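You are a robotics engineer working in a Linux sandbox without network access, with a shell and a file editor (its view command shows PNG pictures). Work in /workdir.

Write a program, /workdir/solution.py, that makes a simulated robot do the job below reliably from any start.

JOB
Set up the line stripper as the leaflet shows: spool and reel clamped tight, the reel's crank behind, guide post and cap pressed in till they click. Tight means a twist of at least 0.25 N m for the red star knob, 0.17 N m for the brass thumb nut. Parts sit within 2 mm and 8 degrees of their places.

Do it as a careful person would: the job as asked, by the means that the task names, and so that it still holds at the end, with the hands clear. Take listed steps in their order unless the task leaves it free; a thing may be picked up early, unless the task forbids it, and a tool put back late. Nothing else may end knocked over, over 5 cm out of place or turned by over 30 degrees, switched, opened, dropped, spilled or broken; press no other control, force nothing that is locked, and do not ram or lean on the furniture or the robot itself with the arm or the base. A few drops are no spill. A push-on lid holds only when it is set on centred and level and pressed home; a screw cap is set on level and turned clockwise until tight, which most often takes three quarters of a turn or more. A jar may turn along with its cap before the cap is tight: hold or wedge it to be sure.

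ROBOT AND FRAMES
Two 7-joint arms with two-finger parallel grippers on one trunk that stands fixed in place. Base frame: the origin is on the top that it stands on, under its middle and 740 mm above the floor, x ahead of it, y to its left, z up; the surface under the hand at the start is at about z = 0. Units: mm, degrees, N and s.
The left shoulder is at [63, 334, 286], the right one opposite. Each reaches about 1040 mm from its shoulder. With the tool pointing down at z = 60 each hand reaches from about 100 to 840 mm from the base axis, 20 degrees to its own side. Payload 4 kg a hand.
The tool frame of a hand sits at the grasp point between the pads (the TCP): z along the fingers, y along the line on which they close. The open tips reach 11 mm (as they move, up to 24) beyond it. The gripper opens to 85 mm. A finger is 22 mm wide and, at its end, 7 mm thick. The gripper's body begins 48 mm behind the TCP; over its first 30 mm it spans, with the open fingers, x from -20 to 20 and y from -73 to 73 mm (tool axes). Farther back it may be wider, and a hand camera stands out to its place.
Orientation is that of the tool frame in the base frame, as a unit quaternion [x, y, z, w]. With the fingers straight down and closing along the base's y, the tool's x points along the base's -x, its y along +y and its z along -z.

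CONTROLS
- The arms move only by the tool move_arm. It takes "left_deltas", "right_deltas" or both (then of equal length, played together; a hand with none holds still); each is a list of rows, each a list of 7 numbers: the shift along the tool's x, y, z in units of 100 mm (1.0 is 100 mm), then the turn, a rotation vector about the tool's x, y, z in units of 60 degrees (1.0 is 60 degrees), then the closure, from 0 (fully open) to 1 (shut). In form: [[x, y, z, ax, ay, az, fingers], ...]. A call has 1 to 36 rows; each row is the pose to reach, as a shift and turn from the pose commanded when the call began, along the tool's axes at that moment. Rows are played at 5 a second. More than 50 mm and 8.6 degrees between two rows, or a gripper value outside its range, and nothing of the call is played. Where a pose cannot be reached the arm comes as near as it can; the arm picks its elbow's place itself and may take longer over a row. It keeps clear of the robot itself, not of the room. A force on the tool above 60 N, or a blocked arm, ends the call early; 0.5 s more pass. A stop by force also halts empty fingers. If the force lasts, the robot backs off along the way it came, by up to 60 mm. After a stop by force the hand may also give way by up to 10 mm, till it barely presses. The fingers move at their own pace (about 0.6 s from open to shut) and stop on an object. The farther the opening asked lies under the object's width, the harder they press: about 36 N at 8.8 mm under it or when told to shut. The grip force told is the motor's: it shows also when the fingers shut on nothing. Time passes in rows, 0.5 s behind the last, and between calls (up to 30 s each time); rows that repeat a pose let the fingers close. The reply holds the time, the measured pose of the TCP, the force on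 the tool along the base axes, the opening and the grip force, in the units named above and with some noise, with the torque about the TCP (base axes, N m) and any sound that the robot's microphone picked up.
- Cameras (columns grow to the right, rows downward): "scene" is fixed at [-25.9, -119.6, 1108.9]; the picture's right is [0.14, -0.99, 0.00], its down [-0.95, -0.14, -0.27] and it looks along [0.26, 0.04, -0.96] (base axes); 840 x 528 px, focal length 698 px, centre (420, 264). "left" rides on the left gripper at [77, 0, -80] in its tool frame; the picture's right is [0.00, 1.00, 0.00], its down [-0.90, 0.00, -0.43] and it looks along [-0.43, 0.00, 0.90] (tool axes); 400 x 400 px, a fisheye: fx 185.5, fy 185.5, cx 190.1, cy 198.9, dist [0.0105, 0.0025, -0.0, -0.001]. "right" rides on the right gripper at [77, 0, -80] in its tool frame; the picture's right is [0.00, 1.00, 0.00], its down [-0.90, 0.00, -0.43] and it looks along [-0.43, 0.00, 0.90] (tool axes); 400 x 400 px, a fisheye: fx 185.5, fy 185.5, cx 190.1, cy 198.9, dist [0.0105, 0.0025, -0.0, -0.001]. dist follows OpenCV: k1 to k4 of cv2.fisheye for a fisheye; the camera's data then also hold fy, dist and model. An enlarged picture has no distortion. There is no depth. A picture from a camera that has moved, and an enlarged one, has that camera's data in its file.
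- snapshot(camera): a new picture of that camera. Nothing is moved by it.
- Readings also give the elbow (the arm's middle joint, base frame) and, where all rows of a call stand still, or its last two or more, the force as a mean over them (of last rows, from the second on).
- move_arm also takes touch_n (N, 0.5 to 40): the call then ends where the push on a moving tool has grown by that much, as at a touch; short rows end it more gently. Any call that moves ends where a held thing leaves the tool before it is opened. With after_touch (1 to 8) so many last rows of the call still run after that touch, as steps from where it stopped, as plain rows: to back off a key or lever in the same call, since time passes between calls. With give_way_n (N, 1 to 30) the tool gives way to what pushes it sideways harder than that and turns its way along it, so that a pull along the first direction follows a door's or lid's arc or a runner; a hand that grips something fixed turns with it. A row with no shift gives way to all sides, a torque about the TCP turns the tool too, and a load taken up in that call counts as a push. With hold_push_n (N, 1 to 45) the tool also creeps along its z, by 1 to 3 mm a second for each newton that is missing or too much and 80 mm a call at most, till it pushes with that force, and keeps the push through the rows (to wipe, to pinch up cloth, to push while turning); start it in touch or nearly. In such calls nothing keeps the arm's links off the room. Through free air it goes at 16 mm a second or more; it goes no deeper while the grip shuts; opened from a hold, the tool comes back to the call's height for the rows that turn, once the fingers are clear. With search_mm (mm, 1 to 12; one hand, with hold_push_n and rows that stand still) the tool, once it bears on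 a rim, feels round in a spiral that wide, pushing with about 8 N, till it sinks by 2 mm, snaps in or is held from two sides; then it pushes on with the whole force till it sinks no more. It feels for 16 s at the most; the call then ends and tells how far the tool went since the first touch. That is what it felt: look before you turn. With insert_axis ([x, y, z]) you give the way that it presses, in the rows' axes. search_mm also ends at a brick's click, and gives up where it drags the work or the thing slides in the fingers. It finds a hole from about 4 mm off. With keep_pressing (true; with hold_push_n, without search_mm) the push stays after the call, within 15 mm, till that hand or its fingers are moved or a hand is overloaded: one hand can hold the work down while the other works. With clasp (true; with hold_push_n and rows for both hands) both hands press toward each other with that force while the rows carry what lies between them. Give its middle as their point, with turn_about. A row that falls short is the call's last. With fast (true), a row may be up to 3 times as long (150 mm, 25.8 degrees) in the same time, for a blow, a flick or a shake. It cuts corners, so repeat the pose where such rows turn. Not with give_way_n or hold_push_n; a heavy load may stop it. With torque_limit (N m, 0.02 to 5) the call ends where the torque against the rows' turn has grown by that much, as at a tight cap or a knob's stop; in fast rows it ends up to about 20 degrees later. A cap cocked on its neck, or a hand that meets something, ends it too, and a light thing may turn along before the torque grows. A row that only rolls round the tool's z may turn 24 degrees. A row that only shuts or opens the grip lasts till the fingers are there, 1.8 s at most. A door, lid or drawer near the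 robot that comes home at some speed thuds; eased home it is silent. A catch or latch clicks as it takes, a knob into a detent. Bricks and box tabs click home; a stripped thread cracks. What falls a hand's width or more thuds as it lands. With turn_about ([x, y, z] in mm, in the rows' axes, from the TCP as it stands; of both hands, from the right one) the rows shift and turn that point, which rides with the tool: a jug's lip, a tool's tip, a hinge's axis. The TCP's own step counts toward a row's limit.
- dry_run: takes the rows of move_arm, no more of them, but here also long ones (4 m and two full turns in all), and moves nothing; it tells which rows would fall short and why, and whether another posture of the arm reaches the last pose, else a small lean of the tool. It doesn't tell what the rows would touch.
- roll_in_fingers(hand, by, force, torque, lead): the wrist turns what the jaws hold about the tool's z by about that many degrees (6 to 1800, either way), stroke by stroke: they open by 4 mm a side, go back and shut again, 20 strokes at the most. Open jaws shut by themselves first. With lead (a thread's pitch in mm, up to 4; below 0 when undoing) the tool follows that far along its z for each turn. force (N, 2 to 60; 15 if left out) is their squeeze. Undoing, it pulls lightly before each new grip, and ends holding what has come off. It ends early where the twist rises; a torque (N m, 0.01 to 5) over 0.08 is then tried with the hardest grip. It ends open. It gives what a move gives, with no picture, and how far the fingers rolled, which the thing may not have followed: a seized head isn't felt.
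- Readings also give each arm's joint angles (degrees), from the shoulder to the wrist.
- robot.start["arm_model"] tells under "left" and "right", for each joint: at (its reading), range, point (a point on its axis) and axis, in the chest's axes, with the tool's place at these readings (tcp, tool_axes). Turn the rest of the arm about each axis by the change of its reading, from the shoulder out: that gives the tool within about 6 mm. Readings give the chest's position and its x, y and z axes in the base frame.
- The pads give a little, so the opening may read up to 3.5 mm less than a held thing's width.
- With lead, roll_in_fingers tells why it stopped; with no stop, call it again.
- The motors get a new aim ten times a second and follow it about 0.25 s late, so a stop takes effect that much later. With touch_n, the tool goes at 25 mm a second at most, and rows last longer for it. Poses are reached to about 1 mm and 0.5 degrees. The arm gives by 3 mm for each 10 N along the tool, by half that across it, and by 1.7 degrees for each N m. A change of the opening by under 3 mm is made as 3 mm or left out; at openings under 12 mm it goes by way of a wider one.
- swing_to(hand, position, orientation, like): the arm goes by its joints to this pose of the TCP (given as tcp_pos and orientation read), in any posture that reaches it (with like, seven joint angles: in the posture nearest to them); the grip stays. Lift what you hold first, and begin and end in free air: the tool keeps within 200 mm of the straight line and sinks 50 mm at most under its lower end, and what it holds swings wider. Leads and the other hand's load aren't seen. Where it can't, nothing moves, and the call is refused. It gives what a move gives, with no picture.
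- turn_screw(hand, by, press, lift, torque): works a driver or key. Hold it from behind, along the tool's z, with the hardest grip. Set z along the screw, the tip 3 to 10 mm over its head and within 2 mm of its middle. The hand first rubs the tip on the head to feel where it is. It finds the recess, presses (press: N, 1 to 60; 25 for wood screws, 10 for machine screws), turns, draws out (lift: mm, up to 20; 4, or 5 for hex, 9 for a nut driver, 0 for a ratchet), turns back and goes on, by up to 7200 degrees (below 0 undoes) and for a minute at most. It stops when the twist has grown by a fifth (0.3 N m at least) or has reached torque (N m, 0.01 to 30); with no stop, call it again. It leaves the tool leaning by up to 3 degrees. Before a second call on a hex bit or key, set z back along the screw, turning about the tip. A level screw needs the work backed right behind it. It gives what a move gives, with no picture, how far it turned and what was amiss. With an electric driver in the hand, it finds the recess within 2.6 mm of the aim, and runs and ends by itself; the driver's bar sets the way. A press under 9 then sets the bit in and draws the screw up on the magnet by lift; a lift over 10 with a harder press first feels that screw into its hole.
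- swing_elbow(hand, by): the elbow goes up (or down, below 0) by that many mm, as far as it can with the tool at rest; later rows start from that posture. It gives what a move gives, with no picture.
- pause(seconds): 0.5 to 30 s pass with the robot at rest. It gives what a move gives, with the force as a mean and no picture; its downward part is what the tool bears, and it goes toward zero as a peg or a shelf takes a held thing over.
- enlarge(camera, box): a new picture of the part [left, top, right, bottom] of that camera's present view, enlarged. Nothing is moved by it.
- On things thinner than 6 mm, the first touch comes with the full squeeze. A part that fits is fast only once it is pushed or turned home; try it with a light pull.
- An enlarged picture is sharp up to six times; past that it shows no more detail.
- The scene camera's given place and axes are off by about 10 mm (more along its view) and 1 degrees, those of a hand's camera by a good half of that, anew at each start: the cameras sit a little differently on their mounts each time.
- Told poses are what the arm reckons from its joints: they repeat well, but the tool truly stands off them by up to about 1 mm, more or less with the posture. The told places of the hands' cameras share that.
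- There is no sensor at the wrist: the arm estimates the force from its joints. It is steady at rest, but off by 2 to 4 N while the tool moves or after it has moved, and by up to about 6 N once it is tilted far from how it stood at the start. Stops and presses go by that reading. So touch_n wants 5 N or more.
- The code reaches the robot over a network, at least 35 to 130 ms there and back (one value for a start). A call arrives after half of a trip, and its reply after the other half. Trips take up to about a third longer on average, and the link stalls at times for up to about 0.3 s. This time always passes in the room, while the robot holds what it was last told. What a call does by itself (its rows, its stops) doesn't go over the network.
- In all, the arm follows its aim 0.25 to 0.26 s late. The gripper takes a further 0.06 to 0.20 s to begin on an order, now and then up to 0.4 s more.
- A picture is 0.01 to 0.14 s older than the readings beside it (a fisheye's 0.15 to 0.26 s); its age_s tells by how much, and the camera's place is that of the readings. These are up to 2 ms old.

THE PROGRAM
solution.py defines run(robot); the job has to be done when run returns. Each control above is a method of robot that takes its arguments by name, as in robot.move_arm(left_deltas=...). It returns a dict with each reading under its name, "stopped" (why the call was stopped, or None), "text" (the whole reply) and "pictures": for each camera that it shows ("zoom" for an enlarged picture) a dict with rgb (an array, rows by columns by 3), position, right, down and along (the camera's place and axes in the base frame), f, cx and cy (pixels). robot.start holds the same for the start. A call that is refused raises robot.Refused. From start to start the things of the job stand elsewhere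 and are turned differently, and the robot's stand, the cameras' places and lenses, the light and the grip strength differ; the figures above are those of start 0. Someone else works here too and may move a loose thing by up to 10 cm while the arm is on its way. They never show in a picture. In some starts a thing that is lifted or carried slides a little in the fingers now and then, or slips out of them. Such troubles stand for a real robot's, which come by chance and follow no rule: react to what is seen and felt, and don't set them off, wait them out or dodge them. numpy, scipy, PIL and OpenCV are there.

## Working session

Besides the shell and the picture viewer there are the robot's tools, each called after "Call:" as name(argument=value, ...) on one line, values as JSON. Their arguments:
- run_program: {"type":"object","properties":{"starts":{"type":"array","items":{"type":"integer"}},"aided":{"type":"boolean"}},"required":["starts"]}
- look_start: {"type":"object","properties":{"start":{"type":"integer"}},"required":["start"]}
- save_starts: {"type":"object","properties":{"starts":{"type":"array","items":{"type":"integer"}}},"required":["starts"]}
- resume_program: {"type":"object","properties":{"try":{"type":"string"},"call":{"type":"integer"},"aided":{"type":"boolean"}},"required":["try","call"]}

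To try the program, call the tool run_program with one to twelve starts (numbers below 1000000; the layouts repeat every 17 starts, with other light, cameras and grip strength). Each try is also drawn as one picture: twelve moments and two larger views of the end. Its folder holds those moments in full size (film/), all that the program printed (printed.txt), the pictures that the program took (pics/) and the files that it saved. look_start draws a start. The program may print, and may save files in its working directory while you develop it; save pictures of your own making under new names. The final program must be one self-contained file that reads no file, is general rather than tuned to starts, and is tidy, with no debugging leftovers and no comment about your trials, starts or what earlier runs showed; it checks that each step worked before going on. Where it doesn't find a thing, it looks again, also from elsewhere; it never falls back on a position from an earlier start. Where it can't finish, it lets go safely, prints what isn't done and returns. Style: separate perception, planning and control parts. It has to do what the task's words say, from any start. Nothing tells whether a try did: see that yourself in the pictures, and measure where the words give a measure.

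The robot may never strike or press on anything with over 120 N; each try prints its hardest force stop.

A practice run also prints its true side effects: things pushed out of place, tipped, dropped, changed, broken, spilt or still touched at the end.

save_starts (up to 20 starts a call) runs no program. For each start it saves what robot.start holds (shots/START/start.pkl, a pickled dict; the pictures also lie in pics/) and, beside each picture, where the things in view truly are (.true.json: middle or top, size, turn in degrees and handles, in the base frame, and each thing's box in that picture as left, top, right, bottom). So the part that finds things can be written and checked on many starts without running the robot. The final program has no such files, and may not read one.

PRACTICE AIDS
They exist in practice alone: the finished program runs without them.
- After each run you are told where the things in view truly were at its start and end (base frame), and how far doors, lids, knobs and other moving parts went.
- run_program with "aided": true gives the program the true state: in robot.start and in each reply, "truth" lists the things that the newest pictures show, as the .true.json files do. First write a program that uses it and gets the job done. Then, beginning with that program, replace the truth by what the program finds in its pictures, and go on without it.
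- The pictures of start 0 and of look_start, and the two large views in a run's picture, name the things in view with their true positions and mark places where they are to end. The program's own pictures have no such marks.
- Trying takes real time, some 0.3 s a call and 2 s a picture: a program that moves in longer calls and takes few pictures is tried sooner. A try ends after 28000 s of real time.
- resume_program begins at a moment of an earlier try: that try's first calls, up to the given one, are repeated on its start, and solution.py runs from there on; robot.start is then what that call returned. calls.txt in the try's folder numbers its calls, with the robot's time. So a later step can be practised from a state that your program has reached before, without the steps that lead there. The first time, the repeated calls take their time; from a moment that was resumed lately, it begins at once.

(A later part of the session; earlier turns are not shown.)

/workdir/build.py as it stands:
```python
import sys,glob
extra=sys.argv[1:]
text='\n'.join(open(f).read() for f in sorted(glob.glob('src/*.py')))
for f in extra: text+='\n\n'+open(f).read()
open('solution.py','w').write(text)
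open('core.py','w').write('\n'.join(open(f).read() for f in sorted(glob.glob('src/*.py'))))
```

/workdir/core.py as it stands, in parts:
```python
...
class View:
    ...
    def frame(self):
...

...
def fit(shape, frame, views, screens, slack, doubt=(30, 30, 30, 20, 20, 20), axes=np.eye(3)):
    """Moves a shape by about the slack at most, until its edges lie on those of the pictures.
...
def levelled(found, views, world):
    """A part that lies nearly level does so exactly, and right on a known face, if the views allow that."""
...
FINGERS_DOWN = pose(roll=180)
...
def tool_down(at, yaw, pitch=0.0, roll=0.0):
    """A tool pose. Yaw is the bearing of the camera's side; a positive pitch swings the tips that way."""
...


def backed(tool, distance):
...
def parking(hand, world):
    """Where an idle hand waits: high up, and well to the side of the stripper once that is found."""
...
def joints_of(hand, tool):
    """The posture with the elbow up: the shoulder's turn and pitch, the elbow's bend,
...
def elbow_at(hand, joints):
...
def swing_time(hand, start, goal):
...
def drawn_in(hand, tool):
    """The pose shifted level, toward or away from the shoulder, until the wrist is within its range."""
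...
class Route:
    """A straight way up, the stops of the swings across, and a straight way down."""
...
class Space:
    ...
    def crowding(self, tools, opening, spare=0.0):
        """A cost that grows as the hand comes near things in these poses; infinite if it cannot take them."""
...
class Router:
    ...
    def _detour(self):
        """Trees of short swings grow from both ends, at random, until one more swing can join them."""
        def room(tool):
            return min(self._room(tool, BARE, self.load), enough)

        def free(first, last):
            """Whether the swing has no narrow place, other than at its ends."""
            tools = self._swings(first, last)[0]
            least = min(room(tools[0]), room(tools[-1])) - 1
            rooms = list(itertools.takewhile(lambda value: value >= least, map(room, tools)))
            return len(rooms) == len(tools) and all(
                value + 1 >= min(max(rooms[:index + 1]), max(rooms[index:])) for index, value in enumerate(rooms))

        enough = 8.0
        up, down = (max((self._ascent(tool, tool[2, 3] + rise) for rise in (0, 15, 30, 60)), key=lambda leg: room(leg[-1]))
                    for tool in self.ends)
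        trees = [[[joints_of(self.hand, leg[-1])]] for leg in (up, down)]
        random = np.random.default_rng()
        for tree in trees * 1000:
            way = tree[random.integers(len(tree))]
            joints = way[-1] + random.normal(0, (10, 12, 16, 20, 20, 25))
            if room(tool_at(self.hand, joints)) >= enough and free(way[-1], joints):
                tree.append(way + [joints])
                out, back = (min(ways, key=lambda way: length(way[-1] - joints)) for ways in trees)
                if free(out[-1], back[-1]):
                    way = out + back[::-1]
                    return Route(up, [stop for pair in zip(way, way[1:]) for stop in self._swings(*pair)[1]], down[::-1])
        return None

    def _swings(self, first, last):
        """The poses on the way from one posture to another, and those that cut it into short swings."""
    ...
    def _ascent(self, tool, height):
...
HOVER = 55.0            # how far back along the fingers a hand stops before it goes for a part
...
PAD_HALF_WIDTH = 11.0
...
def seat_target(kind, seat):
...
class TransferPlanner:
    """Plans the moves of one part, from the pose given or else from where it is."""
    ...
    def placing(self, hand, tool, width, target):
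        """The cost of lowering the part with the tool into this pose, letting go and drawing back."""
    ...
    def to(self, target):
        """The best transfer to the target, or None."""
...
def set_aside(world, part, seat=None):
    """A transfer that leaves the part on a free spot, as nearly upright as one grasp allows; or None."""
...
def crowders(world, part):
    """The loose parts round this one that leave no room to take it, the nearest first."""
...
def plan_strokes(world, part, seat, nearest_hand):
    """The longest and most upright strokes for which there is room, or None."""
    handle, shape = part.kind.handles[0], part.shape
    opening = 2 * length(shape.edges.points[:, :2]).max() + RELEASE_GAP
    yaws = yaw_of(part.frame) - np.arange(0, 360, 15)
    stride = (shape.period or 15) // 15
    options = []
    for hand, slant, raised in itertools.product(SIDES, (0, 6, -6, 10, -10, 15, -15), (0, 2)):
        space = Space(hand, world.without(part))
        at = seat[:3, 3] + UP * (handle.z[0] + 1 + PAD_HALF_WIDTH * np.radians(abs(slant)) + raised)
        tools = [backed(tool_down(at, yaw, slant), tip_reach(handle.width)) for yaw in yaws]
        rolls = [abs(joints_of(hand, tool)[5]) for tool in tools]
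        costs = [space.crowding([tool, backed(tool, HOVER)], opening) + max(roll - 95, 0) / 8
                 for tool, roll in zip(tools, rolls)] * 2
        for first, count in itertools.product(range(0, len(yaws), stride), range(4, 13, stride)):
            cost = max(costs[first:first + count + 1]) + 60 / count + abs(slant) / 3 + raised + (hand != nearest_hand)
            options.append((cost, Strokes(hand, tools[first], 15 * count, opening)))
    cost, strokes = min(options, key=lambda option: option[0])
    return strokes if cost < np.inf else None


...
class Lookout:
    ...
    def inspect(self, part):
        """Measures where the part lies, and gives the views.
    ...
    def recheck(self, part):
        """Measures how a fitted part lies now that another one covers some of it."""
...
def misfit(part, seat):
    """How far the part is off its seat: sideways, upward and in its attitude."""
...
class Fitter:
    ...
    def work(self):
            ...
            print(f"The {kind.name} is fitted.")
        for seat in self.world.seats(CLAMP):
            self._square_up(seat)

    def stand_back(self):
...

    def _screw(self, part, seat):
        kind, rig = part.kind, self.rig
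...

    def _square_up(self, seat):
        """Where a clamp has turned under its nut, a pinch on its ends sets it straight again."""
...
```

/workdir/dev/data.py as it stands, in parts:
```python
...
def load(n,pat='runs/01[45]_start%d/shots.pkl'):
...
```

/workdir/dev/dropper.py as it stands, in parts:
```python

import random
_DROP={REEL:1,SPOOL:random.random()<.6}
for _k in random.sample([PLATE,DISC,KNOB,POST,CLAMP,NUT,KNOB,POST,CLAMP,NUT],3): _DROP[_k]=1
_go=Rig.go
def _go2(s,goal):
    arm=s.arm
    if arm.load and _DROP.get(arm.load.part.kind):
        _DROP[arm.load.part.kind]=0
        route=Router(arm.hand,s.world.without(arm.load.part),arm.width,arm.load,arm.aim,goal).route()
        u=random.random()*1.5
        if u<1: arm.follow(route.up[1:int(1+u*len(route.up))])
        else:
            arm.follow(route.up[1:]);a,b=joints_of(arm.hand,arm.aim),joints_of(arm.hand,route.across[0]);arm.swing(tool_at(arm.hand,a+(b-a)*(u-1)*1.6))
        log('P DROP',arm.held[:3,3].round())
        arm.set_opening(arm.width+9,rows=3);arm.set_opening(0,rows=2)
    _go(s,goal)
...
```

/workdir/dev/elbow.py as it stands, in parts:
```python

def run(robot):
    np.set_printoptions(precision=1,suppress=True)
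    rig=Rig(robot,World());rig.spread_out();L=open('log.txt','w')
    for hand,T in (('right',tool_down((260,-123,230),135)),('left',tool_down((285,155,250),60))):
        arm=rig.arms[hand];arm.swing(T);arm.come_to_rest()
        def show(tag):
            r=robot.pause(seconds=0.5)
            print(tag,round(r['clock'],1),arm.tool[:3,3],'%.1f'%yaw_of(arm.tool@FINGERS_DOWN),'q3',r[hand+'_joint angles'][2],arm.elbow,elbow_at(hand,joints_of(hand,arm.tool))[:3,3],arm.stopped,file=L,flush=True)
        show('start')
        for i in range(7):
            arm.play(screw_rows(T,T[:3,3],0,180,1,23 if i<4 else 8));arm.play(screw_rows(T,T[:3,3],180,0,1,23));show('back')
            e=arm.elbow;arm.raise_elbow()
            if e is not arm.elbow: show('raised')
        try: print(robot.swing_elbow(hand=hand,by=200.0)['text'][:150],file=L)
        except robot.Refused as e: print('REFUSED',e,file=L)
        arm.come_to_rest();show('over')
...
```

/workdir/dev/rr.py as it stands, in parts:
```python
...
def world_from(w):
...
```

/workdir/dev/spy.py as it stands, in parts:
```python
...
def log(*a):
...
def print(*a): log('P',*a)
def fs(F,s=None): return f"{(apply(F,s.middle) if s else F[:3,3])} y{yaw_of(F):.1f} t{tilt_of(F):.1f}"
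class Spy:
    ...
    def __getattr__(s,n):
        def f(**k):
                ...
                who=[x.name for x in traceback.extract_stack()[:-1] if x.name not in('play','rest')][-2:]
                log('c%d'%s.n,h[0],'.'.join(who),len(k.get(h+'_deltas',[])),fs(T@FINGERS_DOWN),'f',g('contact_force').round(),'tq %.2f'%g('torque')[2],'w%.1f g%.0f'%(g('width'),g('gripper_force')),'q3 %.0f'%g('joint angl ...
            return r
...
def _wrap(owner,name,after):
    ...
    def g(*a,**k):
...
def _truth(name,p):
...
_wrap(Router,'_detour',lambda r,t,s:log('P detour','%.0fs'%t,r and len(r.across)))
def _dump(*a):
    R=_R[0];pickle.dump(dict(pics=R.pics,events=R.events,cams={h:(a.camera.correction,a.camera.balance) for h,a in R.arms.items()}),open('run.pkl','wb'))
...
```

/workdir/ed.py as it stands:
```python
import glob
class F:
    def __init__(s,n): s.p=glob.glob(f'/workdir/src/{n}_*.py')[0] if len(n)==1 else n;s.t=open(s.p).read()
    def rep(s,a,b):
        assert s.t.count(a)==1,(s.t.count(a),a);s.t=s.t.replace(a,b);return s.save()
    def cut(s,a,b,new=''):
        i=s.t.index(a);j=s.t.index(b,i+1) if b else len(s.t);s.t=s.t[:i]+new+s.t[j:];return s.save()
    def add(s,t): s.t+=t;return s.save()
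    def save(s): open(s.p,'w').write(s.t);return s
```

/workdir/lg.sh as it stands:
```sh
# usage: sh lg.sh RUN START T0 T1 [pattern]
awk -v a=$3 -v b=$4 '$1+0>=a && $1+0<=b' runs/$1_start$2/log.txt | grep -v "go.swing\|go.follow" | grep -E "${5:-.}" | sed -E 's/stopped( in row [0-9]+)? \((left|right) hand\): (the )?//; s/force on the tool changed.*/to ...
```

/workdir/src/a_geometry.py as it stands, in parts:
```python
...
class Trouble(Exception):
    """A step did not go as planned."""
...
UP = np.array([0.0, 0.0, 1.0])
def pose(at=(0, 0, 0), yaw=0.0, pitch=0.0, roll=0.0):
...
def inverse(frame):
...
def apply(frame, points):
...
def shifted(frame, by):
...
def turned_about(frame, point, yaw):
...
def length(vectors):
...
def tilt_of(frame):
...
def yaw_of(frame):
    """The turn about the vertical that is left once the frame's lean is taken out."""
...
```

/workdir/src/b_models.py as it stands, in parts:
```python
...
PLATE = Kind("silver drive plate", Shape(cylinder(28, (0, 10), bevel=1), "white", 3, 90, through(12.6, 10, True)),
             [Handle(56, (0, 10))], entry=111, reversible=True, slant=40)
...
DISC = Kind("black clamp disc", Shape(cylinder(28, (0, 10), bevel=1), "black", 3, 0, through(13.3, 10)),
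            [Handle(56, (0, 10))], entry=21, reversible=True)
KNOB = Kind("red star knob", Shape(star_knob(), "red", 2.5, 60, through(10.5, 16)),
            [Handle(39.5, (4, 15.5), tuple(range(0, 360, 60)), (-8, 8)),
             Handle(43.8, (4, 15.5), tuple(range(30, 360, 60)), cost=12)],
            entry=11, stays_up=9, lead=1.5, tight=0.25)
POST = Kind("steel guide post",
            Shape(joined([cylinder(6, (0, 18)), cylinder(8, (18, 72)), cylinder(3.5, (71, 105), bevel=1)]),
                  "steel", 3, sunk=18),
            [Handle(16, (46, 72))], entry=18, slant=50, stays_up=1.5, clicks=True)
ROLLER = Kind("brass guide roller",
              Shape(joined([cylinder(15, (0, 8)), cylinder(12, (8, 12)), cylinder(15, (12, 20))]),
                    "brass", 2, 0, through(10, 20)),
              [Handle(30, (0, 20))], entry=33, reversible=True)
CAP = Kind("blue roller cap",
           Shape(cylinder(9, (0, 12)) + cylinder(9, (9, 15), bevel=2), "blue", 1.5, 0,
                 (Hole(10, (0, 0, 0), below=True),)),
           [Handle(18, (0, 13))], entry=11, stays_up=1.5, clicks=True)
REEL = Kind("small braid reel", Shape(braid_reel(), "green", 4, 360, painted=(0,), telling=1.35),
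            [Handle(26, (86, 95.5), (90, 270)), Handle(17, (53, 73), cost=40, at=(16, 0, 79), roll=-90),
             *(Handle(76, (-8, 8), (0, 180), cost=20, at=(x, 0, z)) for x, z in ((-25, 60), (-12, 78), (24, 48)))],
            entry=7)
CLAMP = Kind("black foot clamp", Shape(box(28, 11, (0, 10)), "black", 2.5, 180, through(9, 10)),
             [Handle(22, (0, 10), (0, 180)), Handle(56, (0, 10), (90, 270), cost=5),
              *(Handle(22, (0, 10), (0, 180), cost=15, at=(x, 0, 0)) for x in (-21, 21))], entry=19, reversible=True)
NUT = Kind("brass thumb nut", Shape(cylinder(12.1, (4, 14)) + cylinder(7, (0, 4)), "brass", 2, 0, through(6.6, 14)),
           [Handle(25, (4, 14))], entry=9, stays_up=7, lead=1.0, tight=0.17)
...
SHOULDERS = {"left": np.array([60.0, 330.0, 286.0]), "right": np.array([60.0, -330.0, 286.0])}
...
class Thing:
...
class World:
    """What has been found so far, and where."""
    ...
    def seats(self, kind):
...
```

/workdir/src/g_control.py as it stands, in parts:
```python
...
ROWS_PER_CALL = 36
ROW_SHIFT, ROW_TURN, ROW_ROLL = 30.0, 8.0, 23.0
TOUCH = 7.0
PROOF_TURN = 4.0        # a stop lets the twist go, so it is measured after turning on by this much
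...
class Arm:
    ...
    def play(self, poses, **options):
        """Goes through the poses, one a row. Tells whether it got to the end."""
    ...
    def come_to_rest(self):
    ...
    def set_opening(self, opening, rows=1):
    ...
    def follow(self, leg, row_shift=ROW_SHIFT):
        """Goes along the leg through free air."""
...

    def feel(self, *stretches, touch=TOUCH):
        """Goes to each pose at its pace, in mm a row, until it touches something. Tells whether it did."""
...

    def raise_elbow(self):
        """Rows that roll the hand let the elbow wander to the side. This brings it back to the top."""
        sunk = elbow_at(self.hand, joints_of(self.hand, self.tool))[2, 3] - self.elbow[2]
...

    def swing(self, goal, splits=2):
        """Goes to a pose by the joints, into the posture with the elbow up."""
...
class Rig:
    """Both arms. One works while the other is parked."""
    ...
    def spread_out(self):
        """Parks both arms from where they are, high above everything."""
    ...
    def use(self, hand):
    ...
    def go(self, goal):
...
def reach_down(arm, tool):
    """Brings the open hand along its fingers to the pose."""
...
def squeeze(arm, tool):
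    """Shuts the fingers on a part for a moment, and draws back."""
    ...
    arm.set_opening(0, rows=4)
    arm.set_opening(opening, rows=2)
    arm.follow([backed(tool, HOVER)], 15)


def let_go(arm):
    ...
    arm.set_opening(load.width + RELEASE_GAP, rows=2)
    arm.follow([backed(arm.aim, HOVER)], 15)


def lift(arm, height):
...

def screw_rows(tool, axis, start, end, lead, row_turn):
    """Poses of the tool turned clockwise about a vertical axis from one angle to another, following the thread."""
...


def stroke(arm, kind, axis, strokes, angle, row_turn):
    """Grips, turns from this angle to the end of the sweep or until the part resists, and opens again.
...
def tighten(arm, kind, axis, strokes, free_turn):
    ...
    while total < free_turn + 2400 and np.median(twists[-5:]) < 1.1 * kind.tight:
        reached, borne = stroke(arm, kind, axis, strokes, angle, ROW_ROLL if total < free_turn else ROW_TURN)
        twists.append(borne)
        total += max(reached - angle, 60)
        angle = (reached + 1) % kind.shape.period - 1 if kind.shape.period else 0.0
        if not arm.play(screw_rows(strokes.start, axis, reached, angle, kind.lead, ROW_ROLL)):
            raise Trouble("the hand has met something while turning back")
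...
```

```bash
cd /workdir && cat > tmp/e.py <<'EOF'
from ed import F
F('g').rep('''        reached, borne = stroke(arm, kind, axis, strokes, angle, ROW_ROLL if total < free_turn else ROW_TURN)
''','''        row_turn = ROW_ROLL if total < free_turn else ROW_TURN
        reached, borne = stroke(arm, kind, axis, strokes, angle, row_turn)
''').rep("reached, angle, kind.lead, ROW_ROLL)","reached, angle, kind.lead, row_turn)")
open('dev/elbow.py','w').write('''
def run(robot):
    np.set_printoptions(precision=0,suppress=True)
    rig=Rig(robot,World());rig.spread_out();L=open('log.txt','w')
    for hand,T in CASES:
        arm=rig.arms[hand];arm.swing(shifted(T,UP*60));arm.swing(T);arm.come_to_rest();e0=arm.elbow;s=f'{hand} {T[:3,3]} {e0}:'
        for i in range(7):
            p=23 if i<3 else 8
            arm.play(screw_rows(T,T[:3,3],0,180,1,p));a=arm.elbow-e0;arm.play(screw_rows(T,T[:3,3],180,0,1,p));s+=f' {a[:2]}{(arm.elbow-e0)[:2]}'
            e=arm.elbow;arm.raise_elbow()
            if e is not arm.elbow: s+='R'
        print(s,file=L,flush=True)
        arm.follow([shifted(T,UP*60)]);arm.swing(parking(hand,rig.world))
CASES=(('right',tool_down((260,-123,230),135)),('right',tool_down((260,-123,100),135)),('right',tool_down((210,-37,100),150)),('left',tool_down((260,-87,100),30)),('left',tool_down((285,105,230),45)))
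''')
EOF
PYTHONPATH=. python3 tmp/e.py; python3 build.py dev/elbow.py; grep -h "T strokes" runs/022_start40/log.txt
```

```text
533 T strokes ('left', '[234.4 307.7 188.8] y60.4 t6.0', 180)
1201 T strokes ('right', '[208.9 127.5 67.1] y150.2 t0.0', 180)
1524 T strokes ('left', '[209.5 -36.5 67.1] y30.1 t0.0', 180)
```

Call:
run_program(starts=[0], aided=true)

```text
start 0: the program ran to its end; ended at 425 s after 108 calls; force stops 0; side effects: none; picture: runs/025_start0/film.png
truly, at the start (base frame, mm): silver drive plate middle [293.0, 362.0, 15.0], turned 67.0 degrees; cream take-up spool middle [484.0, 352.0, 50.0], turned 150.0 degrees; black clamp disc middle [194.0, 123.0, 14.0], turned -134.0 degrees; brass guide roller middle [486.0, 23.0, 15.0], turned -91.0 degrees; small braid reel middle [347.0, -375.0, 59.0], turned -67.0 degrees; black foot clamp middle [240.0, -390.0, 15.0], turned -67.0 degrees; black foot clamp middle [277.0, -478.0, 15.0], turned -67.0 degrees; red star knob middle [421.0, 203.0, 8.0], turned 5.0 degrees; steel guide post middle [437.0, 68.0, 65.0], turned -93.0 degrees; blue roller cap middle [432.0, -140.0, 8.0], turned -44.0 degrees; brass thumb nut middle [443.0, -234.0, 7.0], turned 128.0 degrees; brass thumb nut middle [369.0, -486.0, 17.0], turned 43.0 degrees; leaflet middle [594.0, 0.0, 133.0], turned -90.0 degrees; parts board middle [297.0, -418.0, 8.0], turned -67.0 degrees; parts board middle [433.0, -2.0, 15.0], turned -93.0 degrees
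truly, at the end (base frame, mm): silver drive plate middle [293.0, 362.0, 15.0], turned 67.0 degrees; cream take-up spool middle [484.0, 352.0, 50.0], turned 150.0 degrees; black clamp disc middle [194.0, 123.0, 14.0], turned -134.0 degrees; brass guide roller middle [486.0, 23.0, 15.0], turned -91.0 degrees; small braid reel middle [347.0, -375.0, 59.0], turned -67.0 degrees; black foot clamp middle [240.0, -390.0, 15.0], turned -67.0 degrees; black foot clamp middle [277.0, -478.0, 15.0], turned -67.0 degrees; red star knob middle [421.0, 203.0, 8.0], turned 5.0 degrees; steel guide post middle [437.0, 68.0, 65.0], turned -93.0 degrees; blue roller cap middle [432.0, -140.0, 8.0], turned -44.0 degrees; brass thumb nut middle [443.0, -234.0, 7.0], turned 128.0 degrees; brass thumb nut middle [369.0, -486.0, 17.0], turned 43.0 degrees; parts board middle [391.0, 398.0, 5.0], turned -84.0 degrees; parts board middle [297.0, -418.0, 8.0], turned -67.0 degrees
```

```bash
cd /workdir && cat runs/025_start0/log.txt | sed 's/\.//g; s/  */ /g; s/\[ /[/g'
```

```text
right [260 -123 230] [79 -320 706]: [-91 125][0 3] [-97 138][-3 4] [-101 142][-3 4] [-4 3][-1 1] [-1 3][2 0] [0 1][2 -2] [0 -1][3 -3]
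right [260 -123 100] [161 -240 684]: [-141 184][94 -76]R [-129 163][110 -85]R [-77 86][199 -130]R [-39 40][31 -28] [-38 39][33 -30] [-40 43][30 -27] [-41 42][30 -28]
right [210 -37 100] [140 -191 675]: [-185 128][139 -54]R [-173 117][155 -58]R [-187 132][136 -53]R [-56 31][43 -20] [-56 32][45 -21] [-58 33][46 -22] [-58 33][44 -21]
left [260 -87 100] [167 115 632]: [186 65][-177 -110]R [199 68][-166 -101]R [208 68][-159 -95]R [85 36][-44 -22] [84 36][-46 -23] [81 35][-47 -23] [82 34][-47 -24]
left [285 105 230] [101 300 704]: [228 112][4 4] [237 112][3 4] [241 111][0 2] [14 14][2 3] [13 12][2 1] [14 14][2 3] [13 12][1 2]
```

```bash
cd /workdir && cat > tmp/e.py <<'EOF'
from ed import F
F('g').rep("ROW_SHIFT, ROW_TURN, ROW_ROLL = 30.0, 8.0, 23.0","ROW_SHIFT, ROW_TURN = 30.0, 8.0").cut('def screw_rows(',None,'''def screw_rows(tool, axis, start, end, lead):
    """Poses of the tool turned clockwise about a vertical axis from one angle to another, following the thread."""
    angles = np.linspace(start, end, max(int(np.ceil(abs(end - start) / ROW_TURN)), 2) + 1)
    return [shifted(turned_about(tool, axis, -angle), -UP * lead * angle / 360) for angle in angles]


def stroke(arm, kind, axis, strokes, angle):
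    """Grips, turns from this angle to the end of the sweep or until the part resists, and opens again.
    Gives the angle reached and the twist that the part bore there."""
    pushing = shifted(strokes.start, -UP)
    arm.opening, reached = 0, strokes.sweep
    if not arm.play([arm.aim, *screw_rows(pushing, axis, angle, strokes.sweep, kind.lead)], torque_limit=0.5):
        reached = (yaw_of(strokes.start @ inverse(arm.tool)) + 90) % 360 - 90 + PROOF_TURN
        arm.play(screw_rows(pushing, axis, reached - PROOF_TURN, reached, kind.lead))
    held = arm.torque[2]
    arm.set_opening(strokes.opening)
    return reached, held - arm.torque[2]


def tighten(arm, kind, axis, strokes):
    """Screws a part down stroke by stroke.
    Gives the median twist of the last five strokes, since a single reading is not to be trusted."""
    angle, total, twists = 0.0, 0.0, [0.0] * 5
    reach_down(arm, strokes.start)
    while total < 360 * (kind.stays_up / kind.lead + 5) and np.median(twists[-5:]) < 1.1 * kind.tight:
        reached, borne = stroke(arm, kind, axis, strokes, angle)
        twists.append(borne)
        total += max(reached - angle, 60)
        angle = (reached + 1) % kind.shape.period - 1 if kind.shape.period else 0.0
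        if not arm.play(screw_rows(strokes.start, axis, reached, angle, kind.lead)):
            raise Trouble("the hand has met something while turning back")
        arm.raise_elbow()
    arm.draw_back()
    return np.median(twists[-5:])


def loosen(arm, kind, axis, strokes):
    """Undoes a screwed part by one stroke."""
    rows = screw_rows(strokes.start, axis, 0, strokes.sweep, kind.lead)
    reach_down(arm, strokes.start)
    if arm.play(rows):
        arm.set_opening(0)
        arm.play(rows[::-1])
        arm.set_opening(strokes.opening)
    arm.draw_back()
''').rep('''    arm.set_opening(opening, rows=2)
    arm.follow([backed(tool, HOVER)], 15)
''','''    arm.set_opening(opening, rows=2)
    arm.draw_back()
''').rep('''rows=2)
    arm.follow([backed(arm.aim, HOVER)], 15)
''','''rows=2)
    arm.draw_back()
''').rep('''    def feel(self''','''    def draw_back(self):
        self.follow([backed(self.aim, HOVER)], 15)

    def feel(self''').rep('"""Rows that roll the hand let','"""Rows that roll the hand may let')
F('f').rep("(handle.z[0] + 1 + PAD_HALF_WIDTH","(handle.z[0] + 2 + PAD_HALF_WIDTH")
F('h').rep('''        for seat in self.world.seats(CLAMP):
            self._square_up(seat)
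''','').cut('    def _screw(','def run(robot)','''    def _go_to_turn(self, part, seat):
        """Brings a hand over a part on its thread, and gives the strokes that it can make there."""
        rig = self.rig
        strokes = plan_strokes(self.world, part, seat, rig.arm.hand)
        if not strokes:
            raise Trouble(f"there is no room to turn the {part.kind.name}")
        rig.use(strokes.hand).set_opening(strokes.opening)
        rig.go(backed(strokes.start, HOVER))
        return strokes

    def _screw(self, part, seat):
        kind, strokes = part.kind, self._go_to_turn(part, seat)
        reached = tighten(self.rig.arm, kind, seat[:3, 3], strokes)
        print(f"The {kind.name} has taken a twist of {reached:.2f} N m.")
        part.frame = seat @ pose(yaw=yaw_of(self.rig.arm.tool @ FINGERS_DOWN))
        self.lookout.inspect(part)
        return reached >= kind.tight and sits(part, seat) and not (kind is NUT and self._straighten_clamp(part, seat))

    def _straighten_clamp(self, nut, nut_seat):
        """If the clamp under the nut has turned, loosens the nut and pinches the clamp straight. Tells whether it did."""
        world, rig = self.world, self.rig
        seat = min(world.seats(CLAMP), key=lambda seat: length(seat[:3, 3] - nut.middle))
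        clamp = min((thing for thing in world.things if thing.kind is CLAMP), key=lambda thing: misfit(thing, seat))
        self.lookout.recheck(clamp)
        turned = misfit(clamp, seat)[2]
        if turned < 5.5:
            return False
        pinch = len(clamp.missed) < 2 and TransferPlanner(world, clamp, seat).to(seat_target(CLAMP, seat))
        if not pinch:
            print(f"A {CLAMP.name} stays turned by {turned:.0f} degrees.")
            return False
        clamp.missed += (seat @ pinch.grasp,)
        strokes = self._go_to_turn(nut, nut_seat)
        loosen(rig.arm, NUT, nut_seat[:3, 3], strokes)
        rig.use(pinch.hand).set_opening(pinch.opening)
        rig.go(backed(seat @ pinch.grasp, HOVER))
        squeeze(rig.arm, seat @ pinch.grasp)
        return True


''')
F('dev/spy.py').rep("'q3 %.0f'%g('joint angles')[2]","'e %.0f'%length(g('elbow')-elbow_at(h,joints_of(h,T))[:3,3])").rep("def _dump(*a):","_wrap(Lookout,'recheck',lambda r,t,s,p:log('K',fs(p.frame,p.shape),_truth(p.kind.name,p.middle)))\n_wrap(None,'loosen',lambda *a:log('P loosened'))\ndef _dump(*a):")
open('dev/askew.py','w').write('''
import random
_ASKEW=[random.choice((0,1))]
_put0=Fitter._put
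def _put2(s,goal,entry=0.0):
    if s.rig.arm.load.part.kind is CLAMP and entry:
        if _ASKEW[0]==0: goal=turned_about(goal,goal[:3,3],random.choice((-7,7)));log('P askew')
        _ASKEW[0]-=1
    _put0(s,goal,entry)
Fitter._put=_put2
_sits0=sits
def sits(part,seat,raised=0.0):
    a,b,c=misfit(part,seat)
    return _sits0(part,seat,raised) or part.kind is CLAMP and a<2.5 and abs(b)<3 and c<10
''')
EOF
PYTHONPATH=. python3 tmp/e.py; ./py dev/lint.py; timeout 300 ./py dev/refits.py 23 53 65 | grep -v "post\|roller\|cap\|nut"; cat > tmp/t.py <<'EOF'
from dev.rr import *
R=Run(23,53)
e=[e for e in R.ev('refit') if 726 in e[3]][0];w=world_from(e[4]);part=Thing(REEL.shape,e[5],REEL);w.things.append(part);seat=w.seats(REEL)[0];k=REEL
for it in range(4):
    t=time.time();tr=TransferPlanner(w,part).to(seat_target(k,seat)) or set_aside(w,part,seat)
    if not tr: print('NONE',[o.kind.name for o in crowders(w,part)]);break
    print(f" {tr.hand[0]}{tr.cost:.0f} w{tr.width} ({180-tilt_of(part.frame@tr.grasp):.0f},{180-tilt_of(tr.goal@tr.grasp):.0f})",time.time()-t);part.frame=tr.goal
    if tr.target.entry: break
EOF
timeout 250 ./py tmp/t.py; sh lg.sh 023 55 1428 1592 '^[0-9]+ (F|T|H|R)|lower|grip' | cut -c1-150
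```

```text
undefined set()
unused ['run', '__iter__', '__lt__', '__add__']
long [35, 714, 1126, 1289, 1327, 1339, 1610, 1653, 2181, 2188, 2384] lines 2412
53 672 reel z44 d[ 1.5 -0.1 1.4] t56/56 s0.58 [] a38
53: 33 fits
65 784 clamp z33 d[-1.7 1.2 -0. ] t0/0 s0.61 [] a47
65: 39 fits
 r21 w26.0 (32,25) 6.388113737106323
 l17 w26.0 (10,10) 0.2056889533996582
1498 F reel [468.7 -398 33.4] y7.9 t56.2 s 0.50 truth [469 -399 34] y5.0 t56 [678, 681, 685]
1530 F reel [469 -398.1 33.6] y7.9 t56.2 s 0.52 truth [469 -399 34] y5.0 t56 [688, 691]
1530 T reel 1s right 19 o40.0 [469.6 -359.9 81] y97.9 t56.2 -> [259.9 -304.2 128.8] y0.1 t0.0
1564 c699 r grip.set_opening 2 [469.5 -359.9 81] y97.7 t56.0 f [-0 -2 -2] tq 0.22 w26.0 g35 q3 2 
1564 H reel d [-0.4 -0.2 -0.5] [0 0.1 -0] s 0.48 at [468.4 -398 34.1] truth [469 -399 34] y5.0 t56 700
1576 H reel d [0 -0.1 1] [0 0.1 -0.1] s 0.49 at [278.1 -304.2 97.2] truth [278 -304 98] y-90.0 t0 706
1576 R reel 7 -2.05 20.00
1581 c708 r lower.feel 21 [260.2 -304.5 129.3] y0.2 t0.1 f [-1 -1 -5] tq -0.01 w26.0 g36 q3 2 STOP touch
1592 F reel [278.1 -303.7 70.8] y-89.7 t0.0 s 0.49 truth [278 -304 71] y-90.0 t0 [713, 716]
```

```bash
cd /workdir && awk 'length>120 {print FILENAME":"FNR": "$0}' src/*.py
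```

```text
src/a_geometry.py:35:     (cy, sy), (cp, sp), (cr, sr) = ((math.cos(angle), math.sin(angle)) for angle in map(math.radians, (yaw, pitch, roll)))
src/c_cameras.py:102:         red, green, blue = cv2.split(np.log(cv2.GaussianBlur(np.float32(self.rgb * self.camera.balance), (0, 0), 1) + 8))
src/d_finding.py:341:         found = fit(shape, tool @ shifted(in_tool, slide), [view], screens, 4 if any(slide) else 2.5, doubt, tool[:3, :3])
src/e_planning.py:155:         return min(25, 3 * self.crowding([drawn_in(self.hand, shifted(tool, UP * rise)) for rise in (130, 260)], opening, 8))
src/e_planning.py:193:         up, down = (max((self._ascent(tool, tool[2, 3] + rise) for rise in (0, 15, 30, 60)), key=lambda leg: room(leg[-1]))
src/e_planning.py:205:                     return Route(up, [stop for pair in zip(way, way[1:]) for stop in self._swings(*pair)[1]], down[::-1])
src/f_grasping.py:220:     awkward = sum(np.maximum(np.abs(length((spots - shoulder)[:, :2]) - 460) - 200, 0) for shoulder in SHOULDERS.values())
src/f_grasping.py:263:                 cost += planner.placing(hand, goal @ grasp, load.width, target) + swing_time(hand, tool, goal @ grasp) / 5
src/h_job.py:166:         part.frame = levelled(fit(part.shape, part.frame, views + [view], world.screens, 2), views + [view], world).frame
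src/h_job.py:173:         view = arm.camera.close(arm.tool, apply(arm.tool @ load.in_tool, shape.middle), shape.radius + 10, self.rig.solids)
src/h_job.py:369:         """If the clamp under the nut has turned, loosens the nut and pinches the clamp straight. Tells whether it did."""
```

```bash
cd /workdir && cat > tmp/e.py <<'EOF'
from ed import F
F('a').rep('''    (cy, sy), (cp, sp), (cr, sr) = ((math.cos(angle), math.sin(angle)) for angle in map(math.radians, (yaw, pitch, roll)))
''','''    angles = math.radians(yaw), math.radians(pitch), math.radians(roll)
    (cy, cp, cr), (sy, sp, sr) = map(math.cos, angles), map(math.sin, angles)
''')
F('c').rep('''        red, green, blue = cv2.split(np.log(cv2.GaussianBlur(np.float32(self.rgb * self.camera.balance), (0, 0), 1) + 8))
''','''        balanced = cv2.GaussianBlur(np.float32(self.rgb * self.camera.balance), (0, 0), 1)
        red, green, blue = cv2.split(np.log(balanced + 8))
''')
F('d').rep('''        found = fit(shape, tool @ shifted(in_tool, slide), [view], screens, 4 if any(slide) else 2.5, doubt, tool[:3, :3])
''','''        slack = 4 if any(slide) else 2.5
        found = fit(shape, tool @ shifted(in_tool, slide), [view], screens, slack, doubt, tool[:3, :3])
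''')
F('e').rep('''        return min(25, 3 * self.crowding([drawn_in(self.hand, shifted(tool, UP * rise)) for rise in (130, 260)], opening, 8))
''','''        way = [drawn_in(self.hand, shifted(tool, UP * rise)) for rise in (130, 260)]
        return min(25, 3 * self.crowding(way, opening, 8))
''').cut('''        enough = 8.0
''','''        trees = ''','''        def way_up(tool):
            return max((self._ascent(tool, tool[2, 3] + rise) for rise in (0, 15, 30, 60)),
                       key=lambda leg: room(leg[-1]))

        enough = 8.0
        up, down = map(way_up, self.ends)
''').rep('''                    return Route(up, [stop for pair in zip(way, way[1:]) for stop in self._swings(*pair)[1]], down[::-1])
''','''                    stops = [stop for pair in zip(way, way[1:]) for stop in self._swings(*pair)[1]]
                    return Route(up, stops, down[::-1])
''')
F('f').rep('''    awkward = sum(np.maximum(np.abs(length((spots - shoulder)[:, :2]) - 460) - 200, 0) for shoulder in SHOULDERS.values())
''','''    awkward = sum(np.maximum(np.abs(length((spots - shoulder)[:, :2]) - 460) - 200, 0)
                  for shoulder in SHOULDERS.values())
''').rep('''                cost += planner.placing(hand, goal @ grasp, load.width, target) + swing_time(hand, tool, goal @ grasp) / 5
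                options += [(cost, goal)] * int(cost < np.inf)
''','''                cost += planner.placing(hand, goal @ grasp, load.width, target)
                if cost < np.inf:
                    options.append((cost + swing_time(hand, tool, goal @ grasp) / 5, goal))
''')
F('h').rep('''        part.frame = levelled(fit(part.shape, part.frame, views + [view], world.screens, 2), views + [view], world).frame
''','''        views = views + [view]
        part.frame = levelled(fit(part.shape, part.frame, views, world.screens, 2), views, world).frame
''').rep("apply(arm.tool @ load.in_tool, shape.middle)","apply(arm.held, shape.middle)").rep('''"""If the clamp under the nut has turned, loosens the nut and pinches the clamp straight. Tells whether it did."""''','''"""If the nut's clamp has turned, loosens the nut and pinches the clamp straight. Tells whether it did."""''')
F('dev/dropper.py').rep("[PLATE,DISC,KNOB,POST,CLAMP,NUT,KNOB,POST,CLAMP,NUT],3","[PLATE,DISC,KNOB,POST,CLAMP,NUT,CAP,ROLLER,CLAMP,NUT],2").rep("u=random.random()*1.5","u=.5+random.random()")
EOF
PYTHONPATH=. python3 tmp/e.py; ./py dev/lint.py
python3 build.py dev/spy.py dev/dropper.py dev/askew.py; python3 -c "print([(s,s%17) for s in (56,57,59,61,62,64,66,67)])"
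```

```text
undefined set()
unused ['__add__', '__iter__', '__lt__', 'run']
long [] lines 2423
[(56, 5), (57, 6), (59, 8), (61, 10), (62, 11), (64, 13), (66, 15), (67, 16)]
```

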